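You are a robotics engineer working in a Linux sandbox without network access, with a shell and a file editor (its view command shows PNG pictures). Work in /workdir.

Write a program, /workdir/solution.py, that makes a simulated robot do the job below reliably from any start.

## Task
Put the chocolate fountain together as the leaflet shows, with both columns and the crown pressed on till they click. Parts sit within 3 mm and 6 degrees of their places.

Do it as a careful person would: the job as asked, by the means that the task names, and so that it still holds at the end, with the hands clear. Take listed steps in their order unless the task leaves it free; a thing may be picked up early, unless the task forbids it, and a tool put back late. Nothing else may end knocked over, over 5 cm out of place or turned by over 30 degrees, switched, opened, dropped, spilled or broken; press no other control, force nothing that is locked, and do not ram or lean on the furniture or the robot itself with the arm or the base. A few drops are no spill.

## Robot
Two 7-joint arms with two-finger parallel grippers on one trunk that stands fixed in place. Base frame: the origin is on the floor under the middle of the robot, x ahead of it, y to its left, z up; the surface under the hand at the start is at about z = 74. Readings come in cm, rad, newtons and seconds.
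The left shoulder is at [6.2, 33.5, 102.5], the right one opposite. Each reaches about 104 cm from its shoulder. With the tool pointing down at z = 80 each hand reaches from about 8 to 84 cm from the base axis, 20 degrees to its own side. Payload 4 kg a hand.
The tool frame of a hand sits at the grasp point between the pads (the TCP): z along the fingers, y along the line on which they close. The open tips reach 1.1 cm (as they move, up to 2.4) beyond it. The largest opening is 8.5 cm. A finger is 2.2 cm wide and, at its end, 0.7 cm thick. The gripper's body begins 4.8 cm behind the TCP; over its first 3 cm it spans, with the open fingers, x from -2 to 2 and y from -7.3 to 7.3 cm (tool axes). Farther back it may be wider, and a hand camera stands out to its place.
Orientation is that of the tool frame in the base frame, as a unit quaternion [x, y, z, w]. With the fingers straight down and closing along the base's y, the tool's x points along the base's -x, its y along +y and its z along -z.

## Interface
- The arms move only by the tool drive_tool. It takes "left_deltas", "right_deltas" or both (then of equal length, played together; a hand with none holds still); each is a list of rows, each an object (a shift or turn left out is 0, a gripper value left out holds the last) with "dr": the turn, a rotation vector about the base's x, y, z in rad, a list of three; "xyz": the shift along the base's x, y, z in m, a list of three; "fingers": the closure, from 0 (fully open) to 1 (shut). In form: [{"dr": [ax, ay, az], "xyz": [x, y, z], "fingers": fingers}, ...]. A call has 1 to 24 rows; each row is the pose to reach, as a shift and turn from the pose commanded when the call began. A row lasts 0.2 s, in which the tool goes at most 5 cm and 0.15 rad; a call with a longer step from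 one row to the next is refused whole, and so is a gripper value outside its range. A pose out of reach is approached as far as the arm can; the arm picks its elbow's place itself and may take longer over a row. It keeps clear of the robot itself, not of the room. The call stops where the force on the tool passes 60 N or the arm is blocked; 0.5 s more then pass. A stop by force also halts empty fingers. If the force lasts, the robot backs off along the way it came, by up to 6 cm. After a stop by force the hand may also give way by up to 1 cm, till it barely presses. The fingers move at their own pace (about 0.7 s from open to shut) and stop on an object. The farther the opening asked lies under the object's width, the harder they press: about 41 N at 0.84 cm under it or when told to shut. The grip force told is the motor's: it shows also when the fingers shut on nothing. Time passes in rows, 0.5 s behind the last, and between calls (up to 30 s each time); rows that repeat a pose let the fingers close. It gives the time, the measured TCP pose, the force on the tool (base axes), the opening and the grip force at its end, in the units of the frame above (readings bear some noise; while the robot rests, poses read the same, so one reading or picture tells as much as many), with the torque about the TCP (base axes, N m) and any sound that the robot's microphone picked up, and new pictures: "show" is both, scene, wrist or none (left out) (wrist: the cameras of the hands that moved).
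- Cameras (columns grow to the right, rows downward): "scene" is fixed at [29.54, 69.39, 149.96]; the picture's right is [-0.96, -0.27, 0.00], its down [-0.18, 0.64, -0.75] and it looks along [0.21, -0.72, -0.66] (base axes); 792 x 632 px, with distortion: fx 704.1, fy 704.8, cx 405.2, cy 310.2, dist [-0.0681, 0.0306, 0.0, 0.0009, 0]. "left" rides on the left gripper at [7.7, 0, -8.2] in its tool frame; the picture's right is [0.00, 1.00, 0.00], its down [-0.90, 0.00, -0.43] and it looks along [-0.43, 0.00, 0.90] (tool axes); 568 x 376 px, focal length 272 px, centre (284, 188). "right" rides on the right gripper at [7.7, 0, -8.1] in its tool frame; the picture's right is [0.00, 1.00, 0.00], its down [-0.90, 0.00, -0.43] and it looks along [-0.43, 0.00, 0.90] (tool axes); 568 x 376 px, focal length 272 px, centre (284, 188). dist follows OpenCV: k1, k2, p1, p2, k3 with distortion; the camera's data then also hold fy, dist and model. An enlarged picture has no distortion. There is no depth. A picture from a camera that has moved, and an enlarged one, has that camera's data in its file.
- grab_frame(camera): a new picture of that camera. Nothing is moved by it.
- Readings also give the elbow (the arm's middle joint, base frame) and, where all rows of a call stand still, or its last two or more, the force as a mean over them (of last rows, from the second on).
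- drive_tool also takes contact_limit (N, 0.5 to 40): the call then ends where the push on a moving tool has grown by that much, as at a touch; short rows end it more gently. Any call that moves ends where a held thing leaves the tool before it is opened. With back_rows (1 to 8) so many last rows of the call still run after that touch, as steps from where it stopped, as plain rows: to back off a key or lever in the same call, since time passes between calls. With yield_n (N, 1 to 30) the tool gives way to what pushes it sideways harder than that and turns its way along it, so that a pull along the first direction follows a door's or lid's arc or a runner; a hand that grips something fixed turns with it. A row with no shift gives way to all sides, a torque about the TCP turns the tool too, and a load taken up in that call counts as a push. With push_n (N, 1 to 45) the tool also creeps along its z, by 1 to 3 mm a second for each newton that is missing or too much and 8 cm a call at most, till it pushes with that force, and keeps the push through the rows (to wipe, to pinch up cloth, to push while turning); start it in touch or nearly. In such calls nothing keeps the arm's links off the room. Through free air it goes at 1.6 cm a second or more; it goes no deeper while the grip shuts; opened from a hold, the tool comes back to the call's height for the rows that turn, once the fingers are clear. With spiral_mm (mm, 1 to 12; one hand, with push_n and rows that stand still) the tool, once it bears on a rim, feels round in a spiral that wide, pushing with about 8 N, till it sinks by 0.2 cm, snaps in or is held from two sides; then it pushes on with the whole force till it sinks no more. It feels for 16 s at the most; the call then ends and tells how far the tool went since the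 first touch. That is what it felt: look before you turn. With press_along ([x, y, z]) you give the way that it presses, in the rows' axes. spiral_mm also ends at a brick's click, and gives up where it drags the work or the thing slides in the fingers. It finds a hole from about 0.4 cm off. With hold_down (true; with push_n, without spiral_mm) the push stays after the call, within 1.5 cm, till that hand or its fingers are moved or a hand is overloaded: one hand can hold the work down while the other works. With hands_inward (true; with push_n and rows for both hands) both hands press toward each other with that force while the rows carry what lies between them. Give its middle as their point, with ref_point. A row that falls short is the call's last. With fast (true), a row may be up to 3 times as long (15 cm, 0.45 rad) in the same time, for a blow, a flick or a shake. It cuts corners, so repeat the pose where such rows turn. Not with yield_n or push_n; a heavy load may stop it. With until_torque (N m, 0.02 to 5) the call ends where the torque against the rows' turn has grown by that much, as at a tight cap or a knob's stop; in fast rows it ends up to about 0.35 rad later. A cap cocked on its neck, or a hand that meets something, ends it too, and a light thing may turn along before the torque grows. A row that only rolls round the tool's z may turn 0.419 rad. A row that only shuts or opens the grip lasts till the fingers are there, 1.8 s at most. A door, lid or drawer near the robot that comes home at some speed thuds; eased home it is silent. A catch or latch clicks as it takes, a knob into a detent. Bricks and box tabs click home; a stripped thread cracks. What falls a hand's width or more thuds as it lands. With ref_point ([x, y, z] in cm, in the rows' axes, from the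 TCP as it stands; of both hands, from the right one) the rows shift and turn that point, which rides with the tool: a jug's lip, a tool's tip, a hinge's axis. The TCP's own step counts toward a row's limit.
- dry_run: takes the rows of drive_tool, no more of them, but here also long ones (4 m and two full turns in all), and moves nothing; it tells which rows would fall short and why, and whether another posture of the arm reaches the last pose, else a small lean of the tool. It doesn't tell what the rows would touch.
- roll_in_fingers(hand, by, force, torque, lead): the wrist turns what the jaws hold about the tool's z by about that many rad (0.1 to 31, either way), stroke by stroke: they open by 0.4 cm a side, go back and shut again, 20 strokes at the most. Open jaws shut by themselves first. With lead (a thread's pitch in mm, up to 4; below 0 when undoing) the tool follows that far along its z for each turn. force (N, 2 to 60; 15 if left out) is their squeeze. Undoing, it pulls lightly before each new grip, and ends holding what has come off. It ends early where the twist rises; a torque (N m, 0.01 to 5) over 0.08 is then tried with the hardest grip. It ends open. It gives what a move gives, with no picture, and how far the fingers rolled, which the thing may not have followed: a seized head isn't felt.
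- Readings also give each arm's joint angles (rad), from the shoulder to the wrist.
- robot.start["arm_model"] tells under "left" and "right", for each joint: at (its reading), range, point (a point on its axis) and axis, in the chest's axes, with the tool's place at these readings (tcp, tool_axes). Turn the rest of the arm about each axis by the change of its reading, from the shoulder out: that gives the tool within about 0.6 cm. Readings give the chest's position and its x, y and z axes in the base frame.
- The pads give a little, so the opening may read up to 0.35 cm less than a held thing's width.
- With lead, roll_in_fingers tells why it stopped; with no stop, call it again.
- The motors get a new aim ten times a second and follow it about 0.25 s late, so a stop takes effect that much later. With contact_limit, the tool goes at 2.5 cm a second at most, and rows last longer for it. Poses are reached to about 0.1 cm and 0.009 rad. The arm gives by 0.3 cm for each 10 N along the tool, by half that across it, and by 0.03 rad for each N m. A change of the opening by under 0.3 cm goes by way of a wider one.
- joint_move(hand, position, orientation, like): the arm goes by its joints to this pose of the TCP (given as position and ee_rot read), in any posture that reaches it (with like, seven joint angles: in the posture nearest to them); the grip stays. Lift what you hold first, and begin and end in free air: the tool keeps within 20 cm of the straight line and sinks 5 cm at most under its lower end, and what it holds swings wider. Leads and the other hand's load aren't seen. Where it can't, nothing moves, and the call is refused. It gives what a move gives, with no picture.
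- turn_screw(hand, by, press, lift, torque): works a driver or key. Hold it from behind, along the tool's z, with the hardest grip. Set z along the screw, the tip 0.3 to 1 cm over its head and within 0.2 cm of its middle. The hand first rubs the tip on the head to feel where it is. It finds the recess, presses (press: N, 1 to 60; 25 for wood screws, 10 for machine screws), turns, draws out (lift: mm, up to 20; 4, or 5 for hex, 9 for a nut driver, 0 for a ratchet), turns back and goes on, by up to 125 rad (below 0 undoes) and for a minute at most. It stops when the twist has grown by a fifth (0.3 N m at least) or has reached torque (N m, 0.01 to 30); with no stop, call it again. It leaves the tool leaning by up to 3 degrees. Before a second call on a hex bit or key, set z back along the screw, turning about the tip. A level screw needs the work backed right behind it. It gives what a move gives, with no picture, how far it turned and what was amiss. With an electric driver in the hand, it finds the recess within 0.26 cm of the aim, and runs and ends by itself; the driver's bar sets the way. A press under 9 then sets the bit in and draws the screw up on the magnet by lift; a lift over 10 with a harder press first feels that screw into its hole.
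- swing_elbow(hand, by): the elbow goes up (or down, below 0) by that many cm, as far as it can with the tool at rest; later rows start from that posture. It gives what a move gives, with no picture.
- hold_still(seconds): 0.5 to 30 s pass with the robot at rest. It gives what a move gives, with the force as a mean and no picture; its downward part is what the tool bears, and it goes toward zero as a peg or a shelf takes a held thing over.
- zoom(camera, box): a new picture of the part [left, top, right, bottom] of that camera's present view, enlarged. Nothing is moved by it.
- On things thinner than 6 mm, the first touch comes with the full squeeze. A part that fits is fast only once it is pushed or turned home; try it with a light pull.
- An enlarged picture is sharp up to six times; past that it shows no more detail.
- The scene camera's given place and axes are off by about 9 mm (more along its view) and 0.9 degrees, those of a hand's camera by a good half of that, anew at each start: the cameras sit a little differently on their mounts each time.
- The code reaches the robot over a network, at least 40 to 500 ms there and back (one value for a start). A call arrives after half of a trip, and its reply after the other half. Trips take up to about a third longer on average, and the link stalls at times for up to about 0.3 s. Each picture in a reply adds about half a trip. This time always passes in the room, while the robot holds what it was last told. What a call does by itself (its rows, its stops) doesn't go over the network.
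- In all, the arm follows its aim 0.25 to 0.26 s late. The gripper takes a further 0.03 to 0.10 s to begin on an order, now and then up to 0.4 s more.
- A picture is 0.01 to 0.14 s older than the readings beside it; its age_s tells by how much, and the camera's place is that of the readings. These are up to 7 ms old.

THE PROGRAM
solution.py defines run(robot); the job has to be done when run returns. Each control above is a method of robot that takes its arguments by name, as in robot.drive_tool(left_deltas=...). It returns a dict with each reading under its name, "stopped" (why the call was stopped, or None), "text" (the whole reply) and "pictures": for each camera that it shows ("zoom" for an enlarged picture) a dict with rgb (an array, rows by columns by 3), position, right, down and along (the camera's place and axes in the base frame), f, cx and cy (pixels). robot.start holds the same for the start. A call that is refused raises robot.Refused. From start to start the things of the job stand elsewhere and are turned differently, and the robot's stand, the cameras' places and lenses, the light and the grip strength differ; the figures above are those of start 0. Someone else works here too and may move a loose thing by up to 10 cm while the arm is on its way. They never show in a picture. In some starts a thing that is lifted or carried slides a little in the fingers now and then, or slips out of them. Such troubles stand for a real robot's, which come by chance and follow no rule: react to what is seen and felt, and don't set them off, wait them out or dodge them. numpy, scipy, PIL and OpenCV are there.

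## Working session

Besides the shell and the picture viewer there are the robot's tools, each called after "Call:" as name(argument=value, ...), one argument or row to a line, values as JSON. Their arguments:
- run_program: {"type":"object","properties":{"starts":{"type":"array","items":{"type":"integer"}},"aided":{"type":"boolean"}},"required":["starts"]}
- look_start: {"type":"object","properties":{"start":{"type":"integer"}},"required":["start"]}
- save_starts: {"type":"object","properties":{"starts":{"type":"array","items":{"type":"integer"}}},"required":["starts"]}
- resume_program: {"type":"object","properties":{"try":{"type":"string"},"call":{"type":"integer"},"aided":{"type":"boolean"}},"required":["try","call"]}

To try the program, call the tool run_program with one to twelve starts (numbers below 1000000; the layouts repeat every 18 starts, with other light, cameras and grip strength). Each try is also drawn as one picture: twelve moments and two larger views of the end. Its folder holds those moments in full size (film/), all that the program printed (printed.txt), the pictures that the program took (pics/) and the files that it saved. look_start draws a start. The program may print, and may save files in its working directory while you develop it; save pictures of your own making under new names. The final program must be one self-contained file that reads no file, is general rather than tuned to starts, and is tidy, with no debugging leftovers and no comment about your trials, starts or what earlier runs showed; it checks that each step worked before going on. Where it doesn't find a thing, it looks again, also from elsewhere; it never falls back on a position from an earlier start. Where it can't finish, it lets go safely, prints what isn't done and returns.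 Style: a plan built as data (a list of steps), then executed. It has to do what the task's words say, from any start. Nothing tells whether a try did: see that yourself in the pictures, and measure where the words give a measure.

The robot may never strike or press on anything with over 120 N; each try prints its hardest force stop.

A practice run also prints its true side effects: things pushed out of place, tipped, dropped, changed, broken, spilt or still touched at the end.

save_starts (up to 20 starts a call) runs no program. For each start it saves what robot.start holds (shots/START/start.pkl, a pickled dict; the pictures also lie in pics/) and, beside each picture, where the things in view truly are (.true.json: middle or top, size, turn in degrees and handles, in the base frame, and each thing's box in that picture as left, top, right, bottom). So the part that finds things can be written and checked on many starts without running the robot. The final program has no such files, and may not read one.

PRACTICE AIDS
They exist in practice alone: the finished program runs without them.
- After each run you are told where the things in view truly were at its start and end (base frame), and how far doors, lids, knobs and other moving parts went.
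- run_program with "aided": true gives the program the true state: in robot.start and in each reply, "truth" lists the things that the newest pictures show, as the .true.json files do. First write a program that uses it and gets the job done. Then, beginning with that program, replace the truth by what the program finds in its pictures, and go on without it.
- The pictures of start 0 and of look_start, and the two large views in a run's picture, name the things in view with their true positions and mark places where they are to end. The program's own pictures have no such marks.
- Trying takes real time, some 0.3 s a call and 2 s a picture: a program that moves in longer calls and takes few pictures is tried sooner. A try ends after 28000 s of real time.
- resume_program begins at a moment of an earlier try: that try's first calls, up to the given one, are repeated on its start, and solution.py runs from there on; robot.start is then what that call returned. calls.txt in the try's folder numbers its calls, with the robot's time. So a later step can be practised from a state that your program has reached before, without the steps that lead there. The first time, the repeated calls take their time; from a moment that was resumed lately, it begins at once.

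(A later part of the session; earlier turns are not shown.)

```bash
cd /workdir && cat src/20_vision.py src/25_fit.py
```

```text
# ---------------------------------------------------------------- vision

def sample(image, pixels):
    """The image at pixels given as rows by columns by 2."""
    return cv2.remap(image, pixels.astype(np.float32), None, cv2.INTER_LINEAR, borderMode=cv2.BORDER_REPLICATE)


class View:
    """A picture from a hand camera.  mounts[hand] corrects the camera's given place and axes."""

    def __init__(self, picture, hand, tool, opening, mounts):
        self.hand, self.tool, self.opening, self.mounts = hand, tool, opening, mounts
        self.given = np.eye(4)
        self.given[:3] = np.column_stack([picture[key] for key in ("right", "down", "along", "position")])
        self.focal = picture["f"]
        self.centre = np.array([picture["cx"], picture["cy"]]) - 0.5
        self.image = cv2.GaussianBlur(np.asarray(picture["rgb"], np.float32), (0, 0), 0.7)
        self.size = np.array(self.image.shape[1::-1])
        self.grain, self.directions = self._edge_directions()

    @property
    def camera(self):
        return self.given @ self.mounts[self.hand]

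    def _edge_directions(self):
        """The noise level, and each pixel's edge normal at twice its angle, fading where edges are weak."""
        across, down = (cv2.Sobel(self.image, -1, *order) / 8 for order in ((1, 0), (0, 1)))
        xx, yy, xy = (across ** 2).sum(2), (down ** 2).sum(2), (across * down).sum(2)
        grain = max(float(np.sqrt(np.median(xx + yy))), 1.0)
        return grain, np.dstack([xx - yy, 2 * xy]) / (xx + yy + (3.5 * grain) ** 2)[..., None]

    def project(self, points, camera=None):
        camera = self.camera if camera is None else camera
        local = (points - camera[:3, 3]) @ camera[:3, :3]
        return self.centre + self.focal * local[..., :2] / np.maximum(local[..., 2:], 0.5)

    def scale_at(self, point):
        """Pixels for each cm."""
        return self.focal / max((point - self.camera[:3, 3]) @ self.camera[:3, 2], 4.0)

    def clear_area(self):
        """1 where the picture shows the room, 0 on the hand's own fingers and at the border."""
        area = np.zeros(self.image.shape[:2], np.float32)
        area[3:-3, 3:-3] = 1
        for low, high in finger_boxes(self.opening):
            for side in (-1, 1):
                corners = box_corners(np.array(low) - 0.06, np.array(high) + 0.06) * [1, side, 1]
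                pixels = np.rint(self.project(transform(self.tool, corners))).astype(np.int32)
                cv2.fillConvexPoly(area, cv2.convexHull(pixels), 0)
        return area

    def find_edges(self, pixels, normals, reach):
        """The nearest strong edge along each normal, and whether there is one."""
        steps = np.arange(-reach - 1, reach + 1.01, 0.25)
        lines = pixels[:, None] + steps[:, None] * normals[:, None]
        beside = (normals[:, ::-1] * [1, -1])[:, None]
        colours = sum(sample(self.image, lines + side * beside) for side in (-1.2, 0, 1.2)) / 3
        slope = norm(colours[:, 4:] - colours[:, :-4])
        inner, steps = slope[:, 2:-2], steps[4:-4]
        peaks = (inner >= slope[:, 1:-3]) & (inner > slope[:, 3:-1]) & (inner > 2.5 * self.grain)
        best = (peaks * np.sqrt(inner) * np.exp(-(steps / reach) ** 2)).argmax(1)
        rows = np.arange(len(pixels))
        before, at, after = (slope[rows, best + offset] for offset in (0, 2, 4))
        vertex = np.clip(0.25 * (after - before) / np.maximum(2 * at - before - after, 1e-6), -0.25, 0.25)
        found = pixels + (steps[best] + vertex)[:, None] * normals
        aligned = (unit(sample(self.directions, found[None])[0]) * doubled(normals)).sum(1) > 0.6
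        return found, peaks[rows, best] & aligned


def doubled(normals):
    x, y = normals[..., 0], normals[..., 1]
    return np.stack([x * x - y * y, 2 * x * y], -1)


class Outline:
    """The edges that a view would show of a shape at a pose; covers are (shape, pose) of things in the way."""

    def __init__(self, view, shape, pose, covers=(), gap=3.0):
        self.view = view
        eye = view.camera[:3, 3]
        spacing = gap / view.scale_at(on_axis(pose, shape.height))
        points, tangents = shape.edges(transform(inverse(pose), eye), spacing)
        placed = transform(pose, points)
        pixels = view.project(placed)
        along = view.project(transform(pose, points + 0.01 * tangents)) - pixels
        seen = sample(view.clear_area(), pixels[None])[0] > 0.99 if len(points) else np.zeros(0, bool)
        for cover, place in covers:
            into = inverse(place)
            seen[seen] = ~cover.hides(transform(into, placed[seen]), transform(into, eye))
        self.whole = len(points)
        self.points, self.pixels = points[seen], pixels[seen]
        self.normals = unit(along[seen, ::-1] * [1, -1])

    def agreement(self, poses):
        """For each of the poses nearby, the sum of how well the picture's edges run along the outline."""
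        if not len(self.points):
            return np.zeros(len(poses))
        placed = self.points @ poses[:, :3, :3].transpose(0, 2, 1) + poses[:, None, :3, 3]
        return (sample(self.view.directions, self.view.project(placed)) * doubled(self.normals)).sum((1, 2))

    def matches(self, reach):
        """The outline's points that have an edge near them, those edges' pixels and their normals."""
        if not len(self.points):
            return self.points, self.pixels, self.normals
        found, good = self.view.find_edges(self.pixels, self.normals, reach)
        return self.points[good], found[good], self.normals[good]


@dataclass
class Sighting:
    """A fitted pose; of the outline's points that were in view, so many lay on an edge."""
    pose: np.ndarray
    matched: int
    in_view: int

    @property
    def share(self):
        return self.matched / (self.in_view + 8)

    @property
    def evidence(self):
        return self.matched - 0.4 * self.in_view


def best_of(sightings):
    return max(sightings, key=lambda sighting: sighting.share)


def grid(reach, step):
    steps = np.arange(-np.ceil(reach / step), np.ceil(reach / step) + 1) * step
    return np.stack(np.meshgrid(steps, steps), -1).reshape(-1, 2)


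def snap(views, shape, pose, reach, covers=()):
    """The pose, shifted level by up to reach to where the outline agrees best with the pictures."""
    scale = max(view.scale_at(on_axis(pose, shape.height)) for view in views)
    shifts = grid(reach, 1.2 / scale)
    poses = np.tile(pose, (len(shifts), 1, 1))
    poses[:, :2, 3] += shifts
    scores = sum(Outline(view, shape, pose, covers, gap=5.0).agreement(poses) for view in views)
    return poses[np.argmax(scores - 1e-3 * norm(shifts))]


def judge(views, shape, pose, covers=()):
    matched = in_view = 0
    for view in views:
        outline = Outline(view, shape, pose, covers)
        points, found, _ = outline.matches(1.5)
        tolerance = max(0.8, 0.025 * view.scale_at(on_axis(pose, shape.height)))
        matched += int((norm(view.project(transform(pose, points)) - found) < tolerance).sum())
        in_view += len(outline.points)
    return Sighting(pose, matched, in_view)


def fit(views, shape, guess, slack, covers=(), frame=None, reaches=(3.0, 2.0, 1.5)):
    """Fits the outline to the edges.  slack: how far the guess may be off along and about the frame's axes."""
    frame = pose_of(on_axis(guess, shape.height / 2)) if frame is None else frame
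    motions = np.diag(slack)[np.array(slack) > 0]
    in_frame = inverse(frame) @ guess

    def placed(amounts):
        motion = amounts @ motions
        return frame @ pose_of(motion[:3], motion[3:]) @ in_frame

    def misses(amounts):
        pose = placed(amounts)
        return np.concatenate([((view.project(transform(pose, points)) - found) * normals).sum(1)
                               for view, (points, found, normals) in zip(views, matches)])

    amounts, identity = np.zeros(len(motions)), np.eye(len(motions))
    for reach in reaches:
        matches = [Outline(view, shape, placed(amounts), covers).matches(reach) for view in views]
        for _ in range(4):
            miss = misses(amounts)
            slopes = np.array([misses(amounts + 1e-3 * step) - miss for step in identity]) / 1e-3
            weighted = slopes / (1 + (miss / (0.4 * reach)) ** 2) ** 2
            amounts = amounts - np.linalg.solve(weighted @ slopes.T + identity, weighted @ miss + amounts)
    return judge(views, shape, placed(amounts), covers)


class TableMap:
    """A grid over the work area, on which the rims of upright parts are looked for."""

    CORNER, CELL, CELLS = np.array([12.0, -66.0]), 0.2, (440, 680)

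    def __init__(self, view, level):
        self.view, self.level = view, level
        self.places = self.CORNER + self.CELL * np.stack(np.indices(self.CELLS), -1)
        self.clear = view.clear_area()

    def _rim_scores(self, radius, height):
        pixels = self.view.project(np.dstack([self.places, np.full(self.CELLS, self.level + height)]))
        flat = sample(self.view.image, pixels)
        along_x, along_y = (cv2.Sobel(flat, -1, *order) / 8 for order in ((0, 1), (1, 0)))
        xx, yy, xy = (np.einsum("ijk,ijk->ij", a, b) for a, b in
                      ((along_x, along_x), (along_y, along_y), (along_x, along_y)))
        weight = sample(self.clear, pixels) / (xx + yy + (3.5 * self.view.grain) ** 2)
        steps = np.arange(-int(radius / self.CELL) - 2, int(radius / self.CELL) + 3)
        offsets = np.stack(np.meshgrid(steps, steps, indexing="ij"), -1)
        band = np.maximum(1 - np.abs(norm(offsets) - radius / self.CELL), 0)
        kernel = doubled(unit(offsets)) * (band / band.sum())[..., None]
        return sum(cv2.filter2D(field * weight, -1, kernel[..., index], borderType=cv2.BORDER_CONSTANT)
                   for index, field in enumerate((xx - yy, 2 * xy)))

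    def candidates(self, rims, count):
        """The places where circles of these (radius, height) show best."""
        scores = np.mean([cv2.dilate(self._rim_scores(*rim), np.ones((2, 2))) for rim in rims], 0)
        for _ in range(count):
            cell = np.unravel_index(scores.argmax(), scores.shape)
            if scores[cell] > 0.15:
                yield pose_of([*self.places[cell], self.level])
            scores[norm(self.places - self.places[cell]) < 2.5] = 0


RIMS = {
    "base": ((6.58, 6.65), (7.15, 0.6)),
    "stand": ((3.45, 1.35),),
    "basin": ((8.87, 4.0), (8.35, 4.0), (7.11, 0.97)),
    "lower column": ((1.7, 9.5), (1.38, 9.5), (2.15, 5.2)),
    "upper column": ((1.7, 7.85), (1.38, 7.85), (2.15, 1.85)),
    "large tier": ((6.2, 0.0), (2.15, 3.2), (1.8, 3.2)),
    "middle tier": ((4.9, 0.0), (3.96, 1.1), (2.15, 4.0), (1.8, 4.0)),
    "small tier": ((3.7, 0.0), (3.24, 0.9), (2.15, 2.5), (1.8, 2.5)),
    "crown": ((2.8, 2.6), (2.5, 2.6), (1.4, 1.5)),
}


def spot(view, name, level, depth_slack, count=4):
    """Sightings of an upright part anywhere in a view."""
    shape = SHAPES[name]
    sightings = [fit([view], shape, snap([view], shape, guess, 0.4), (0.5, 0.5, depth_slack, 0, 0, 0),
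                     reaches=(2.0, 1.5))
                 for guess in TableMap(view, level).candidates(RIMS[name], count)]
    return [sighting for sighting in sightings if sighting.evidence > 0]


def identify(views, names, level, depth_slack):
    """For each part, the (view, sighting) pairs at the place where the views agree best that it stands."""
    claims = []
    for name in names:
        seen = [(view, sighting) for view in views for sighting in spot(view, name, level, depth_slack)]
        for _, leader in seen:
            group = [pair for pair in seen if norm(pair[1].pose[:2, 3] - leader.pose[:2, 3]) < 3.0]
            strength = sum(sighting.evidence / np.sqrt(sighting.in_view) for _, sighting in group)
            claims.append((strength, name, leader.pose[:2, 3], group))
    found, taken = {}, []
    for strength, name, place, group in sorted(claims, key=lambda claim: -claim[0]):
        radius = SHAPES[name].radius
        if name not in found and all(norm(place - other) > 0.8 * (radius + size) for other, size in taken):
            found[name] = group
            taken.append((place, radius))
    return found


def calibrate(views, groups, mounts, level):
    """Adjusts the cameras' mounts, the table's level and the parts' places till all views agree."""
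    names = list(groups)
    places = [np.median([sighting.pose[:2, 3] for _, sighting in groups[name]], 0) for name in names]
    first = np.concatenate([np.zeros(12), [level], *places])
    slack = np.concatenate([[1.0] * 3, [0.02] * 3] * 2 + [[0.3], [3.0] * 2 * len(names)])

    def adopt(values):
        mounts.update({hand: pose_of(*mount) for hand, mount in zip(HANDS, values[:12].reshape(2, 2, 3))})
        return {name: pose_of([*place, values[12]]) for name, place in zip(names, values[13:].reshape(-1, 2))}

    def misses(values, matches):
        poses = adopt(values)
        return np.concatenate([(values - first) / slack * 0.3] + [
            ((view.project(transform(poses[name], points)) - found) * normals).sum(1)
            for name, view, (points, found, normals) in matches])

    def solved(values, matches, spread):
        return least_squares(misses, values, x_scale=slack, loss="cauchy", f_scale=spread, args=(matches,),
                             max_nfev=25).x

    matches = [(name, view, Outline(view, SHAPES[name], sighting.pose, gap=8.0).matches(1.5))
               for name in names for view, sighting in groups[name]]
    values = solved(solved(first, matches, 6.0), matches, 1.0)
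    for reach in (2.0, 1.5):
        poses = adopt(values)
        values = solved(values, [(name, view, Outline(view, SHAPES[name], poses[name]).matches(reach))
                                 for name in names for view in views], 0.4)
    return adopt(values), values[12]
```

```bash
cd /workdir && cat src/30_arms.py src/40_plan.py
```

```text
# ---------------------------------------------------------------- arms

UPPER_ARM, FOREARM, WRIST_TO_TCP = 42.1, 31.4, 31.0
GRIP_STIFFNESS = 42.0
CREEP = 0.11
SIDE = {"left": 1, "right": -1}
OTHER = {"left": "right", "right": "left"}
LENS = np.array([7.7, 0.0, -8.15])
BODY_BALLS = np.array([(0, 0, -6.8, 2.2), (0, 0, -10.5, 4.0), (8.3, 0, -9.7, 2.4), (5.5, 0, -11, 1.5),
                       (-5, 0, -12, 2.8), (6, 2.5, -17, 3), (6, -2.5, -17, 3)]
                      + [(0, 0, z, 4.8) for z in range(-14, -35, -4)])


class Trouble(Exception):
    """A step didn't go as planned."""


def leaning(yaw, lean, place=(0.0, 0.0, 0.0)):
    """A tool pose with the camera on top and the fingers pointing down and, by lean, out along yaw."""
    return pose_of(place, yaw * UP) @ pose_of(turn=(0, -lean, 0)) @ pose_of(turn=(np.pi, 0, 0))


def hand_balls(opening):
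    """Balls (x, y, z, radius) in tool axes that stand in for the hand."""
    corners = np.vstack([box_corners(*box) for box in finger_boxes(opening)])
    corners = np.vstack([corners, corners * [0, 1, 1]])
    corners = np.vstack([corners, corners * [1, -1, 1]])
    return np.vstack([np.c_[corners, np.zeros(len(corners))], BODY_BALLS])


class Arms:
    """The robot's controls in terms of tool poses."""

    def __init__(self, robot):
        self.robot = robot
        self.readings = dict(robot.start)
        self.mounts = {hand: np.eye(4) for hand in HANDS}
        self.shoulders = {hand: np.add(robot.start["chest position"], robot.start["arm_model"][hand]["point"][1])
                          for hand in HANDS}
        self.loads = {}
        self.clicks = self.pops = 0

    def call(self, control, **arguments):
        """Runs a control; keeps count of the joints heard to click and to pop, and watches what the hands hold."""
        try:
            reply = getattr(self.robot, control)(**arguments)
        except self.robot.Refused as refusal:
            raise Trouble(f"the robot refused a call: {refusal}") from refusal
        self.readings.update(reply)
        for line in reply["text"].splitlines():
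            if line.startswith("heard"):
                self.clicks += line.count("snap") + line.count("click")
                self.pops += line.count("pop")
        for hand, width in list(self.loads.items()):
            if self.opening(hand) < width - 0.55 or "left the tool" in reply["text"]:
                del self.loads[hand]
                raise Trouble("it slipped out of the fingers")
        return reply

    def tool(self, hand):
        turn = Rotation.from_quat(self.readings[hand + "_ee_rot"]).as_rotvec()
        return pose_of(self.readings[hand + "_position"], turn)

    def opening(self, hand):
        return self.readings[hand + "_grip_width"]

    def force(self, hand):
        return np.array(self.readings[hand + "_ft_force"])

    def bearing(self, hand, point):
        x, y = np.asarray(point)[:2] - self.shoulders[hand][:2]
        return float(np.arctan2(y, x))

    def posture(self, hand, tool):
        """The joint angles that reach a pose with the elbow at its highest."""
        mirror = np.diag([1, SIDE[hand], 1])
        wrist = mirror @ (on_axis(tool, -WRIST_TO_TCP) - self.shoulders[hand])
        elbow = np.arccos(np.clip((wrist @ wrist - UPPER_ARM ** 2 - FOREARM ** 2) / (2 * UPPER_ARM * FOREARM), -1, 1))
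        bearing = np.arctan2(wrist[1], wrist[0])
        shoulder = (np.arctan2(norm(wrist[:2]), wrist[2])
                    - np.arctan2(FOREARM * np.sin(elbow), UPPER_ARM + FOREARM * np.cos(elbow)))
        forearm = (pose_of(turn=bearing * UP) @ pose_of(turn=(0, shoulder + elbow, 0)))[:3, :3]
        axes = forearm.T @ mirror @ tool[:3, :3] @ mirror
        return np.array([-bearing, shoulder, 0.0, elbow, np.arctan2(axes[1, 2], axes[0, 2]),
                         np.arccos(np.clip(axes[2, 2], -1, 1)), np.arctan2(-axes[2, 1], axes[2, 0])])

    def strain(self, hand, tool):
        """0 for a comfortable pose, about 1 near a joint's limit, infinite beyond it."""
        joints = self.posture(hand, tool)
        limits = np.array([(-2.0, 2.0), (-1.0, 1.8), (-1, 1), (0.35, 2.42), (-2.6, 2.6), (0.1, 1.92), (-2.8, 2.8)])
        easy = np.array([(-1.2, 1.2), (-0.3, 1.4), (0, 0), (0.80, 2.15), (-1.3, 1.3), (0.4, 1.60), (-2.0, 2.0)])
        excess = np.maximum((joints[:, None] - easy) / (limits - easy), 0)
        return np.inf if excess.max() > 1 else float((excess ** 2).sum())

    def shift(self, hand, shift, turn=(0.0, 0.0, 0.0), pace=3.5, **options):
        """Moves the tool by a shift and turn, pace cm a row; tells whether it went all the way."""
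        shift, turn = np.array(shift, float), np.array(turn, float)
        count = int(max(norm(shift) / pace, norm(turn) / 0.12)) + 1
        for done in range(0, count, 24):
            shares = np.arange(1, min(24, count - done) + 1) / count
            rows = [{"xyz": (share * shift / 100).tolist(), "dr": (share * turn).tolist()} for share in shares]
            if self.call("drive_tool", **{hand + "_deltas": rows}, **options)["stopped"]:
                return False
        return True

    def move(self, hand, target, **options):
        """Moves the tool straight to a pose; turns finer than the arm can make are left out."""
        tool = self.tool(hand)
        turn = turn_between(tool, target)
        return self.shift(hand, target[:3, 3] - tool[:3, 3], turn * (norm(turn) > 0.008), **options)

    def settle(self, hand, target, tolerance=0.07):
        """Takes out what is left between the tool and a pose that it has all but reached."""
        for _ in range(4):
            miss = target[:3, 3] - self.tool(hand)[:3, 3]
            if np.abs(miss).max() < tolerance:
                break
            self.shift(hand, 0.8 * miss)

    def reached(self, hand, target):
        tool = self.tool(hand)
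        return norm((target - tool)[:3, 3]) < 1.0 and norm(turn_between(tool, target)) < 0.06

    def raise_elbow(self, hand):
        highest = self.shoulders[hand][2] + UPPER_ARM * np.cos(self.posture(hand, self.tool(hand))[1])
        sag = highest - self.readings[hand + "_elbow"][2]
        if sag > 2.0:
            self.call("swing_elbow", hand=hand, by=float(sag))

    def swing(self, hand, target):
        """Goes to a pose in free air by the joints, into the posture with the elbow up."""
        self.call("joint_move", hand=hand, position=target[:3, 3].tolist(),
                  orientation=Rotation.from_matrix(target[:3, :3]).as_quat().tolist(),
                  like=self.posture(hand, target).tolist())

    def set_opening(self, hand, opening):
        closure = float(np.clip(1 - opening / FULL_OPENING, 0, 1))
        self.call("drive_tool", **{hand + "_deltas": [{"fingers": closure}] * 2})

    def grip(self, hand, width):
        self.set_opening(hand, 0.0)
        if abs(self.opening(hand) - width) > 0.45:
            raise Trouble("the fingers didn't close on it")
        self.loads[hand] = self.opening(hand)

    def ease_grip(self, hand, force):
        """Holds on with no more than about this force."""
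        opening = self.loads[hand] - 0.1 - force / GRIP_STIFFNESS
        for _ in range(4):
            self.set_opening(hand, opening)
            excess = self.readings[hand + "_gripper_force"] - force
            if abs(excess) < 0.2 * force:
                break
            opening += excess / GRIP_STIFFNESS

    def release(self, hand, opening):
        self.loads.pop(hand, None)
        self.set_opening(hand, opening)

    def press(self, hand, direction, depth, force):
        """Creeps on till a click is heard, by no more than depth and force; tells whether one was."""
        clicks = self.clicks
        row = {"xyz": (CREEP * direction / 100).tolist()}
        for _ in range(int(depth / CREEP)):
            self.call("drive_tool", **{hand + "_deltas": [row] * 4})
            if self.clicks > clicks or -self.force(hand) @ direction > force:
                break
        return self.clicks > clicks

    def look(self, hand):
        picture = self.call("grab_frame", camera=hand)["pictures"][hand]
        return View(picture, hand, self.tool(hand), self.opening(hand), self.mounts)

    def look_closely(self, view, points, margin):
        """An enlarged picture of the points and margin cm round them; the hand must be where it took the view."""
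        pixels = view.project(np.array(points))
        half = np.ptp(pixels, axis=0) / 2 + margin * view.scale_at(np.mean(points, 0))
        half = view.size * np.clip((half / view.size).max(), 1 / 12, 1 / 2)
        middle = np.clip((pixels.min(0) + pixels.max(0)) / 2, half, view.size - half)
        box = np.r_[middle - half, middle + half].tolist()
        picture = self.call("zoom", camera=view.hand, box=box)["pictures"]["zoom"]
        return View(picture, view.hand, view.tool, view.opening, self.mounts)


# ---------------------------------------------------------------- the plan

@dataclass(frozen=True)
class Step:
    """One picture of the leaflet: a part is threaded on the post of an earlier one."""
    part: str
    post: str
    seat: float           # height of the part's foot over the table once it is home
    mouth: float          # height of its bore's lower end over its foot
    width: float          # its width where it is gripped
    tips: float           # height of the fingers' lowest corner over its foot
    leans: tuple          # the leans of the hand that suit it, best first
    click_grip: float = 0  # for a part that clicks: the light grip (N) with which it is pressed on
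    keyed: bool = False   # it fits only in quarter turns

    def grip(self, lean):
        """The tool's pose in the part's frame."""
        height = self.tips + PAD_DEPTH * np.cos(lean) + 1.1 * np.sin(lean)
        return leaning(0.0, lean, height * UP) @ inverse(self.pads)

    @property
    def pads(self):
        """Where the pads bear on the part, in the tool's frame."""
        return pose_of((tip_reach(self.width) - PAD_DEPTH) * UP)

    @property
    def opening(self):
        return min(self.width + 2.6, FULL_OPENING)


@dataclass(frozen=True)
class Push:
    """A push with the fingertips on a part, which sends the joint under it home again if that has popped."""
    part: str
    tip: tuple            # where the fingertips' middle touches it: (ahead of its axis, over its foot)
    opening: float
    lean: float
    slant: float          # of the push, from the vertical
    force: float

    @property
    def tool(self):
        """The tool's pose in the part's frame."""
        return leaning(0.0, self.lean, (self.tip[0], 0, self.tip[1])) @ pose_of(-tip_reach(self.opening) * UP)


PAD_DEPTH = 1.0
PAST_AUGER = (0.6, 0.75, 0.52, 0.9)
PLAN = [
    Step("basin", post="spindle", seat=7.0, mouth=0.0, width=2.7, tips=0.58, leans=(0.6, 0.7, 0.4)),
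    Step("auger", post="spindle", seat=8.9, mouth=0.0, width=0.9, tips=12.75, leans=(0.25, 0.35), keyed=True),
    Step("lower column", post="basin", seat=7.4, mouth=0.0, width=3.5, tips=6.7, leans=PAST_AUGER, click_grip=14),
    Step("large tier", post="lower column", seat=11.2, mouth=1.4, width=4.3, tips=1.95, leans=PAST_AUGER),
    Step("upper column", post="lower column", seat=15.35, mouth=0.0, width=3.5, tips=5.0, leans=PAST_AUGER,
         click_grip=8),
    Step("middle tier", post="upper column", seat=16.0, mouth=1.2, width=4.3, tips=2.0, leans=PAST_AUGER),
    Step("small tier", post="upper column", seat=19.1, mouth=0.9, width=4.3, tips=1.42, leans=PAST_AUGER),
    Step("crown", post="upper column", seat=22.0, mouth=0.0, width=5.6, tips=1.1, leans=PAST_AUGER, click_grip=16),
]
MENDING = [
    Push("crown", tip=(0.95, 3.15), opening=4.7, lean=0.5, slant=0.0, force=5.5),
    Push("small tier", tip=(0.95, 1.5), opening=6.2, lean=0.5, slant=0.0, force=5.5),
    Push("large tier", tip=(-5.45, 0.65), opening=0.0, lean=0.72, slant=0.72, force=9.0),
]
SEATS = {"base": 0.0, "spindle": 0.0, **{step.part: step.seat for step in PLAN}}
POST_TOPS = {"spindle": 10.3, "basin": 8.8, "lower column": 16.9, "upper column": 23.2}
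STAND_HEIGHT = 1.4
```

```bash
cd /workdir && cat src/50_bench.py
```

```text
# ---------------------------------------------------------------- the table

LEVEL_SLACK = (0.3, 0.3, 0.02, 0, 0, 0)
SEEN = 0.5


class Fountain:
    """The parts joined so far as one shape; only those without play on their posts show their edges."""

    FIRM = ("base", "basin", "lower column", "upper column")

    def __init__(self, names):
        self.names = names
        self.height = max(SEATS[name] + SHAPES[name].height for name in names)
        self.radius = max(SHAPES[name].radius for name in names)

    def hides(self, points, eye):
        return np.any([SHAPES[name].hides(points - SEATS[name] * UP, eye - SEATS[name] * UP)
                       for name in self.names], 0)

    def edges(self, eye, spacing):
        curves = [(points + SEATS[name] * UP, tangents) for name in self.names if name in self.FIRM
                  for points, tangents in SHAPES[name].curves(eye - SEATS[name] * UP, spacing)]
        points, tangents = map(np.concatenate, zip(*curves))
        seen = ~self.hides(points, eye)
        return points[seen], tangents[seen]


class Table:
    """Keeps track of what stands where, and takes the hands about over it."""

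    def __init__(self, arms):
        self.arms = arms
        self.level = 74.0
        self.places = {}
        self.joined = ["base"]

    def shape(self, name):
        return Fountain(self.joined) if name == "base" else SHAPES[name]

    def home(self, name):
        return nudged(self.places["base"], SEATS[name] * UP)

    def things(self, but=()):
        """(shape, pose) of all that is known to stand on the table."""
        poses = {**self.places, **{name: self.home(name) for name in self.joined if "base" in self.places}}
        return [(SHAPES[name], pose) for name, pose in poses.items() if name not in but]

    def mounted(self, but=None):
        """(shape, pose) of the parts on the base."""
        return [(SHAPES[name], self.home(name)) for name in self.joined[1:] if name != but]

    def clearance(self, tool, opening, but=()):
        balls = hand_balls(opening)
        centres = transform(tool, balls[:, :3])
        gaps = [(centres[:, 2] - self.level - balls[:, 3])[balls[:, 2] < -1].min()]
        for shape, pose in self.things(but):
            local = transform(inverse(pose), centres) - shape.height / 2 * UP
            outside = np.c_[norm(local[:, :2]) - shape.radius, np.abs(local[:, 2]) - shape.height / 2]
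            gaps.append((norm(np.maximum(outside, 0)) - balls[:, 3]).min())
        return min(gaps)

    # ---- getting about

    def safe_height(self):
        return self.level + max(Fountain(self.joined).height, 17.0) + 6.0

    def cost(self, hand, tool, opening, height, but):
        """How awkward it is to come down from a height to a pose; infinite if it can't be done."""
        arms = self.arms
        cost = max(arms.strain(hand, tool), arms.strain(hand, nudged(tool, max(height - tool[2, 3], 3) * UP)))
        if np.isfinite(cost):
            gap = self.clearance(tool, opening, but)
            across = max(-SIDE[hand] * tool[1, 3], 0)
            cost += np.inf if gap < 0.3 or across > 36 else max(2.5 - gap, 0) ** 2 / 2 + (across / 20) ** 2
            cost += 0.3 * wrapped(yaw_of(tool) - 0.7 * arms.bearing(hand, tool[:3, 3])) ** 2
        return cost

    def best_spin(self, hand, pose, grip, opening, height, but, spins=np.arange(0, 2 * np.pi, 0.1)):
        """The cost and tool pose of the best way round a part's axis, for a tool pose given in its frame."""
        tools = [pose @ pose_of(turn=spin * UP) @ grip for spin in spins]
        return min(((self.cost(hand, tool, opening, height, but), tool) for tool in tools), key=lambda pair: pair[0])

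    def cross(self, hand, target, pace=3.5):
        """Moves a hand to a pose through the free air over the things."""
        arms = self.arms
        arms.move(hand, target, pace=pace)
        arms.raise_elbow(hand)
        if not arms.reached(hand, target):
            arms.move(hand, target, pace=pace)
        if not arms.reached(hand, target):
            arms.swing(hand, target)

    def travel(self, hand, target):
        """Takes an empty hand up, across and down to a pose."""
        arms = self.arms
        tool = arms.tool(hand)
        if norm(tool[:2, 3] - target[:2, 3]) > 1.5 or norm(turn_between(tool, target)) > 0.1:
            if tool[2, 3] < self.safe_height() - 0.5:
                arms.shift(hand, (self.safe_height() - tool[2, 3]) * UP, pace=2.0)
            self.cross(hand, nudged(target, max(self.safe_height() - target[2, 3], 0) * UP))
        if norm(arms.tool(hand)[:3, 3] - target[:3, 3]) > 0.5:
            if not arms.move(hand, target, pace=1.0, contact_limit=6):
                raise Trouble("the hand met something on its way")

    def park(self, hand):
        rest = leaning(0.5 * SIDE[hand], 0.6, (50, 60 * SIDE[hand], self.level + 42))
        if norm(self.arms.tool(hand)[:3, 3] - rest[:3, 3]) > 3:
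            self.travel(hand, rest)

    # ---- looking

    def look_at(self, hand, target, distance, slant, yaw):
        """A view of the target from slant off the vertical, or as near to that as the arm can get."""
        natural = self.arms.bearing(hand, target)
        for ease in np.linspace(0, 1, 11):
            heading, tip = yaw + ease * (natural - yaw), slant + ease ** 2 * (0.15 - slant)
            tool = leaning(heading, tip + 0.35)
            lens = target + (distance + 8 * ease) * ring(-np.sin(tip), np.cos(tip), heading)
            tool[:3, 3] = lens - tool[:3, :3] @ LENS
            if self.arms.strain(hand, tool) < 0.8 and self.clearance(tool, self.arms.opening(hand)) > 1.5:
                break
        self.park(OTHER[hand])
        self.travel(hand, tool)
        return self.arms.look(hand)

    def views_round(self, hand, target, distance):
        for yaw, slant in ((0.5, 0.2), (-0.1, -0.15), (-0.3, 0.6), (-1.1, 0.25)):
            yield self.look_at(hand, target, distance, slant, yaw * SIDE[hand])

    def survey(self):
        """Finds the parts and, from seeing them from several sides, how the cameras sit on the hands."""
        arms, views = self.arms, []
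        for hand in HANDS:
            arms.shift(hand, max(self.level + 34 - arms.tool(hand)[2, 3], 0) * UP)
            arms.swing(hand, leaning(0.0, 0.6, (58, 32 * SIDE[hand], self.level + 38)))
            views.append(arms.look(hand))
        for hand in HANDS:
            self.travel(hand, leaning(0.0, 0.35, (42, 17 * SIDE[hand], self.level + 40)))
            views.append(arms.look(hand))
        spots = [group[0][1].pose[:2, 3] for group in identify(views, RIMS, self.level, 1.0).values()]
        if not spots:
            raise Trouble("no part of the fountain is to be seen")
        middle = np.array([*np.median(spots, 0), self.level])
        for hand in HANDS:
            views += self.views_round(hand, middle + (0, 14 * SIDE[hand], 0), 40)
        places, self.level = calibrate(views, identify(views, RIMS, self.level, 1.0), arms.mounts, self.level)
        self.places = {name: pose for name, pose in places.items()
                       if sum(judge([view], SHAPES[name], pose).share > SEEN for view in views) >= 2}
        if "stand" in self.places:
            self.put("stand", self.places["stand"])

    def put(self, name, pose):
        """Notes where on the table a thing stands; the auger goes with its stand."""
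        if name == "stand" and "auger" not in self.joined:
            self.places["auger"] = nudged(pose, STAND_HEIGHT * UP)
        self.places[name] = pose

    def confirm(self, view, name, covers=()):
        """Measures a thing again where it was last seen; tells whether it is still there."""
        shape, known = self.shape(name), self.places[name]
        sighting = fit([view], shape, snap([view], shape, known, 0.6, covers), LEVEL_SLACK, covers)
        note("confirm", name, sighting)
        if sighting.share >= SEEN:
            self.put(name, nudged(known, [*(sighting.pose - known)[:2, 3], 0]))
        return sighting.share >= SEEN

    def discover(self, view, name, reach=np.inf):
        """Looks all over a view for an upright thing, up to reach from its last place; tells whether it is there."""
        telltale = "basin" if name == "base" and "basin" in self.joined else name
        level = self.level + (SEATS[telltale] if name == "base" else 0)
        own = self.joined if name == "base" else (name, "auger")
        last = self.places.get(name, np.eye(4))
        for sighting in sorted(spot(view, telltale, level, 0.02), key=lambda sighting: -sighting.evidence):
            place = sighting.pose[:2, 3]
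            note("discover", name, sighting)
            if (sighting.share > SEEN + 0.05 and norm(place - last[:2, 3]) < reach
                    and all(norm(place - pose[:2, 3]) > 3 for _, pose in self.things(but=own))):
                self.put(name, pose_of([*place, self.level], yaw_of(last) * UP))
                return True
        return False

    def review(self, view):
        """Follows the things that should show in a view, in case somebody has moved one."""
        for name in [name for name in self.places if name in RIMS]:
            covers = self.things(but=self.joined if name == "base" else (name,))
            outline = Outline(view, self.shape(name), self.places[name], covers)
            if len(outline.points) > 0.6 * outline.whole and not self.confirm(view, name, covers):
                self.discover(view, name, reach=13)

    def search(self, name):
        """Looks for an upright thing round its last place, then all over the table."""
        last = [self.places[name][:2, 3]] if name in self.places else []
        for x, y in last + [(50, 0), (55, 30), (55, -30)]:
            for view in self.views_round("left" if y >= 0 else "right", np.array([x, y, self.level]), 38):
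                if self.discover(view, name):
                    return
        raise Trouble(f"the {name} isn't to be seen upright on the table")

    def inspect(self, name, look):
        """Calls look for a view of a thing till it shows where it was expected, and gives that view."""
        for _ in range(5):
            if name not in self.places:
                self.search(name)
            expected = self.places[name]
            view = look()
            if not (self.confirm(view, name) or self.discover(view, name, reach=13)):
                self.search(name)
            elif norm((self.places[name] - expected)[:2, 3]) < 0.5:
                return view
        raise Trouble(f"the {name} doesn't stay where it is seen")

    def measure_spindle(self, hand):
        """Finds the base's axis, and how its square drive is turned."""
        def look():
            target = on_axis(self.places["base"], 9.5)
            return self.look_at(hand, target, 21, 0.2, 0.7 * self.arms.bearing(hand, target))

        shape, view = SHAPES["spindle"], self.inspect("base", look)
        close, covers = self.arms.look_closely(view, [on_axis(self.places["base"], 9.0)], 2.0), self.mounted()
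        guesses = [snap([close], shape, nudged(self.places["base"], turn=yaw * UP), 0.25, covers)
                   for yaw in np.arange(0, np.pi / 2, np.pi / 18)]
        best = best_of(fit([close], shape, guess, (0.1, 0.1, 0.02, 0, 0, 0.2), covers) for guess in guesses)
        note("spindle", best)
        if best.share < 0.3:
            raise Trouble("the spindle isn't to be seen")
        self.put("base", pose_of([*best.pose[:2, 3], self.level], yaw_of(best.pose) * UP))

    def measure_auger(self, hand):
        """Finds how the auger is turned on its peg."""
        def look():
            target = on_axis(self.places["stand"], 9.0)
            return self.look_at(hand, target, 29, 0.55, 0.7 * self.arms.bearing(hand, target))

        shape, view = SHAPES["auger"], self.inspect("stand", look)
        pose = self.places["auger"]
        close = self.arms.look_closely(view, [on_axis(pose, 0), on_axis(pose, shape.height)], 1.0)
        guesses = [snap([close], shape, nudged(pose, turn=yaw * UP), 0.2) for yaw in np.arange(0, 2 * np.pi, 0.3)]
        guesses.sort(key=lambda guess: -judge([close], shape, guess).share)
        best = best_of(fit([close], shape, guess, (0.1, 0.1, 0.02, 0.005, 0.005, 0.3)) for guess in guesses[:4])
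        note("auger", best)
        if best.share < SEEN:
            raise Trouble("the auger isn't on its peg")
        self.put("auger", best.pose)
```

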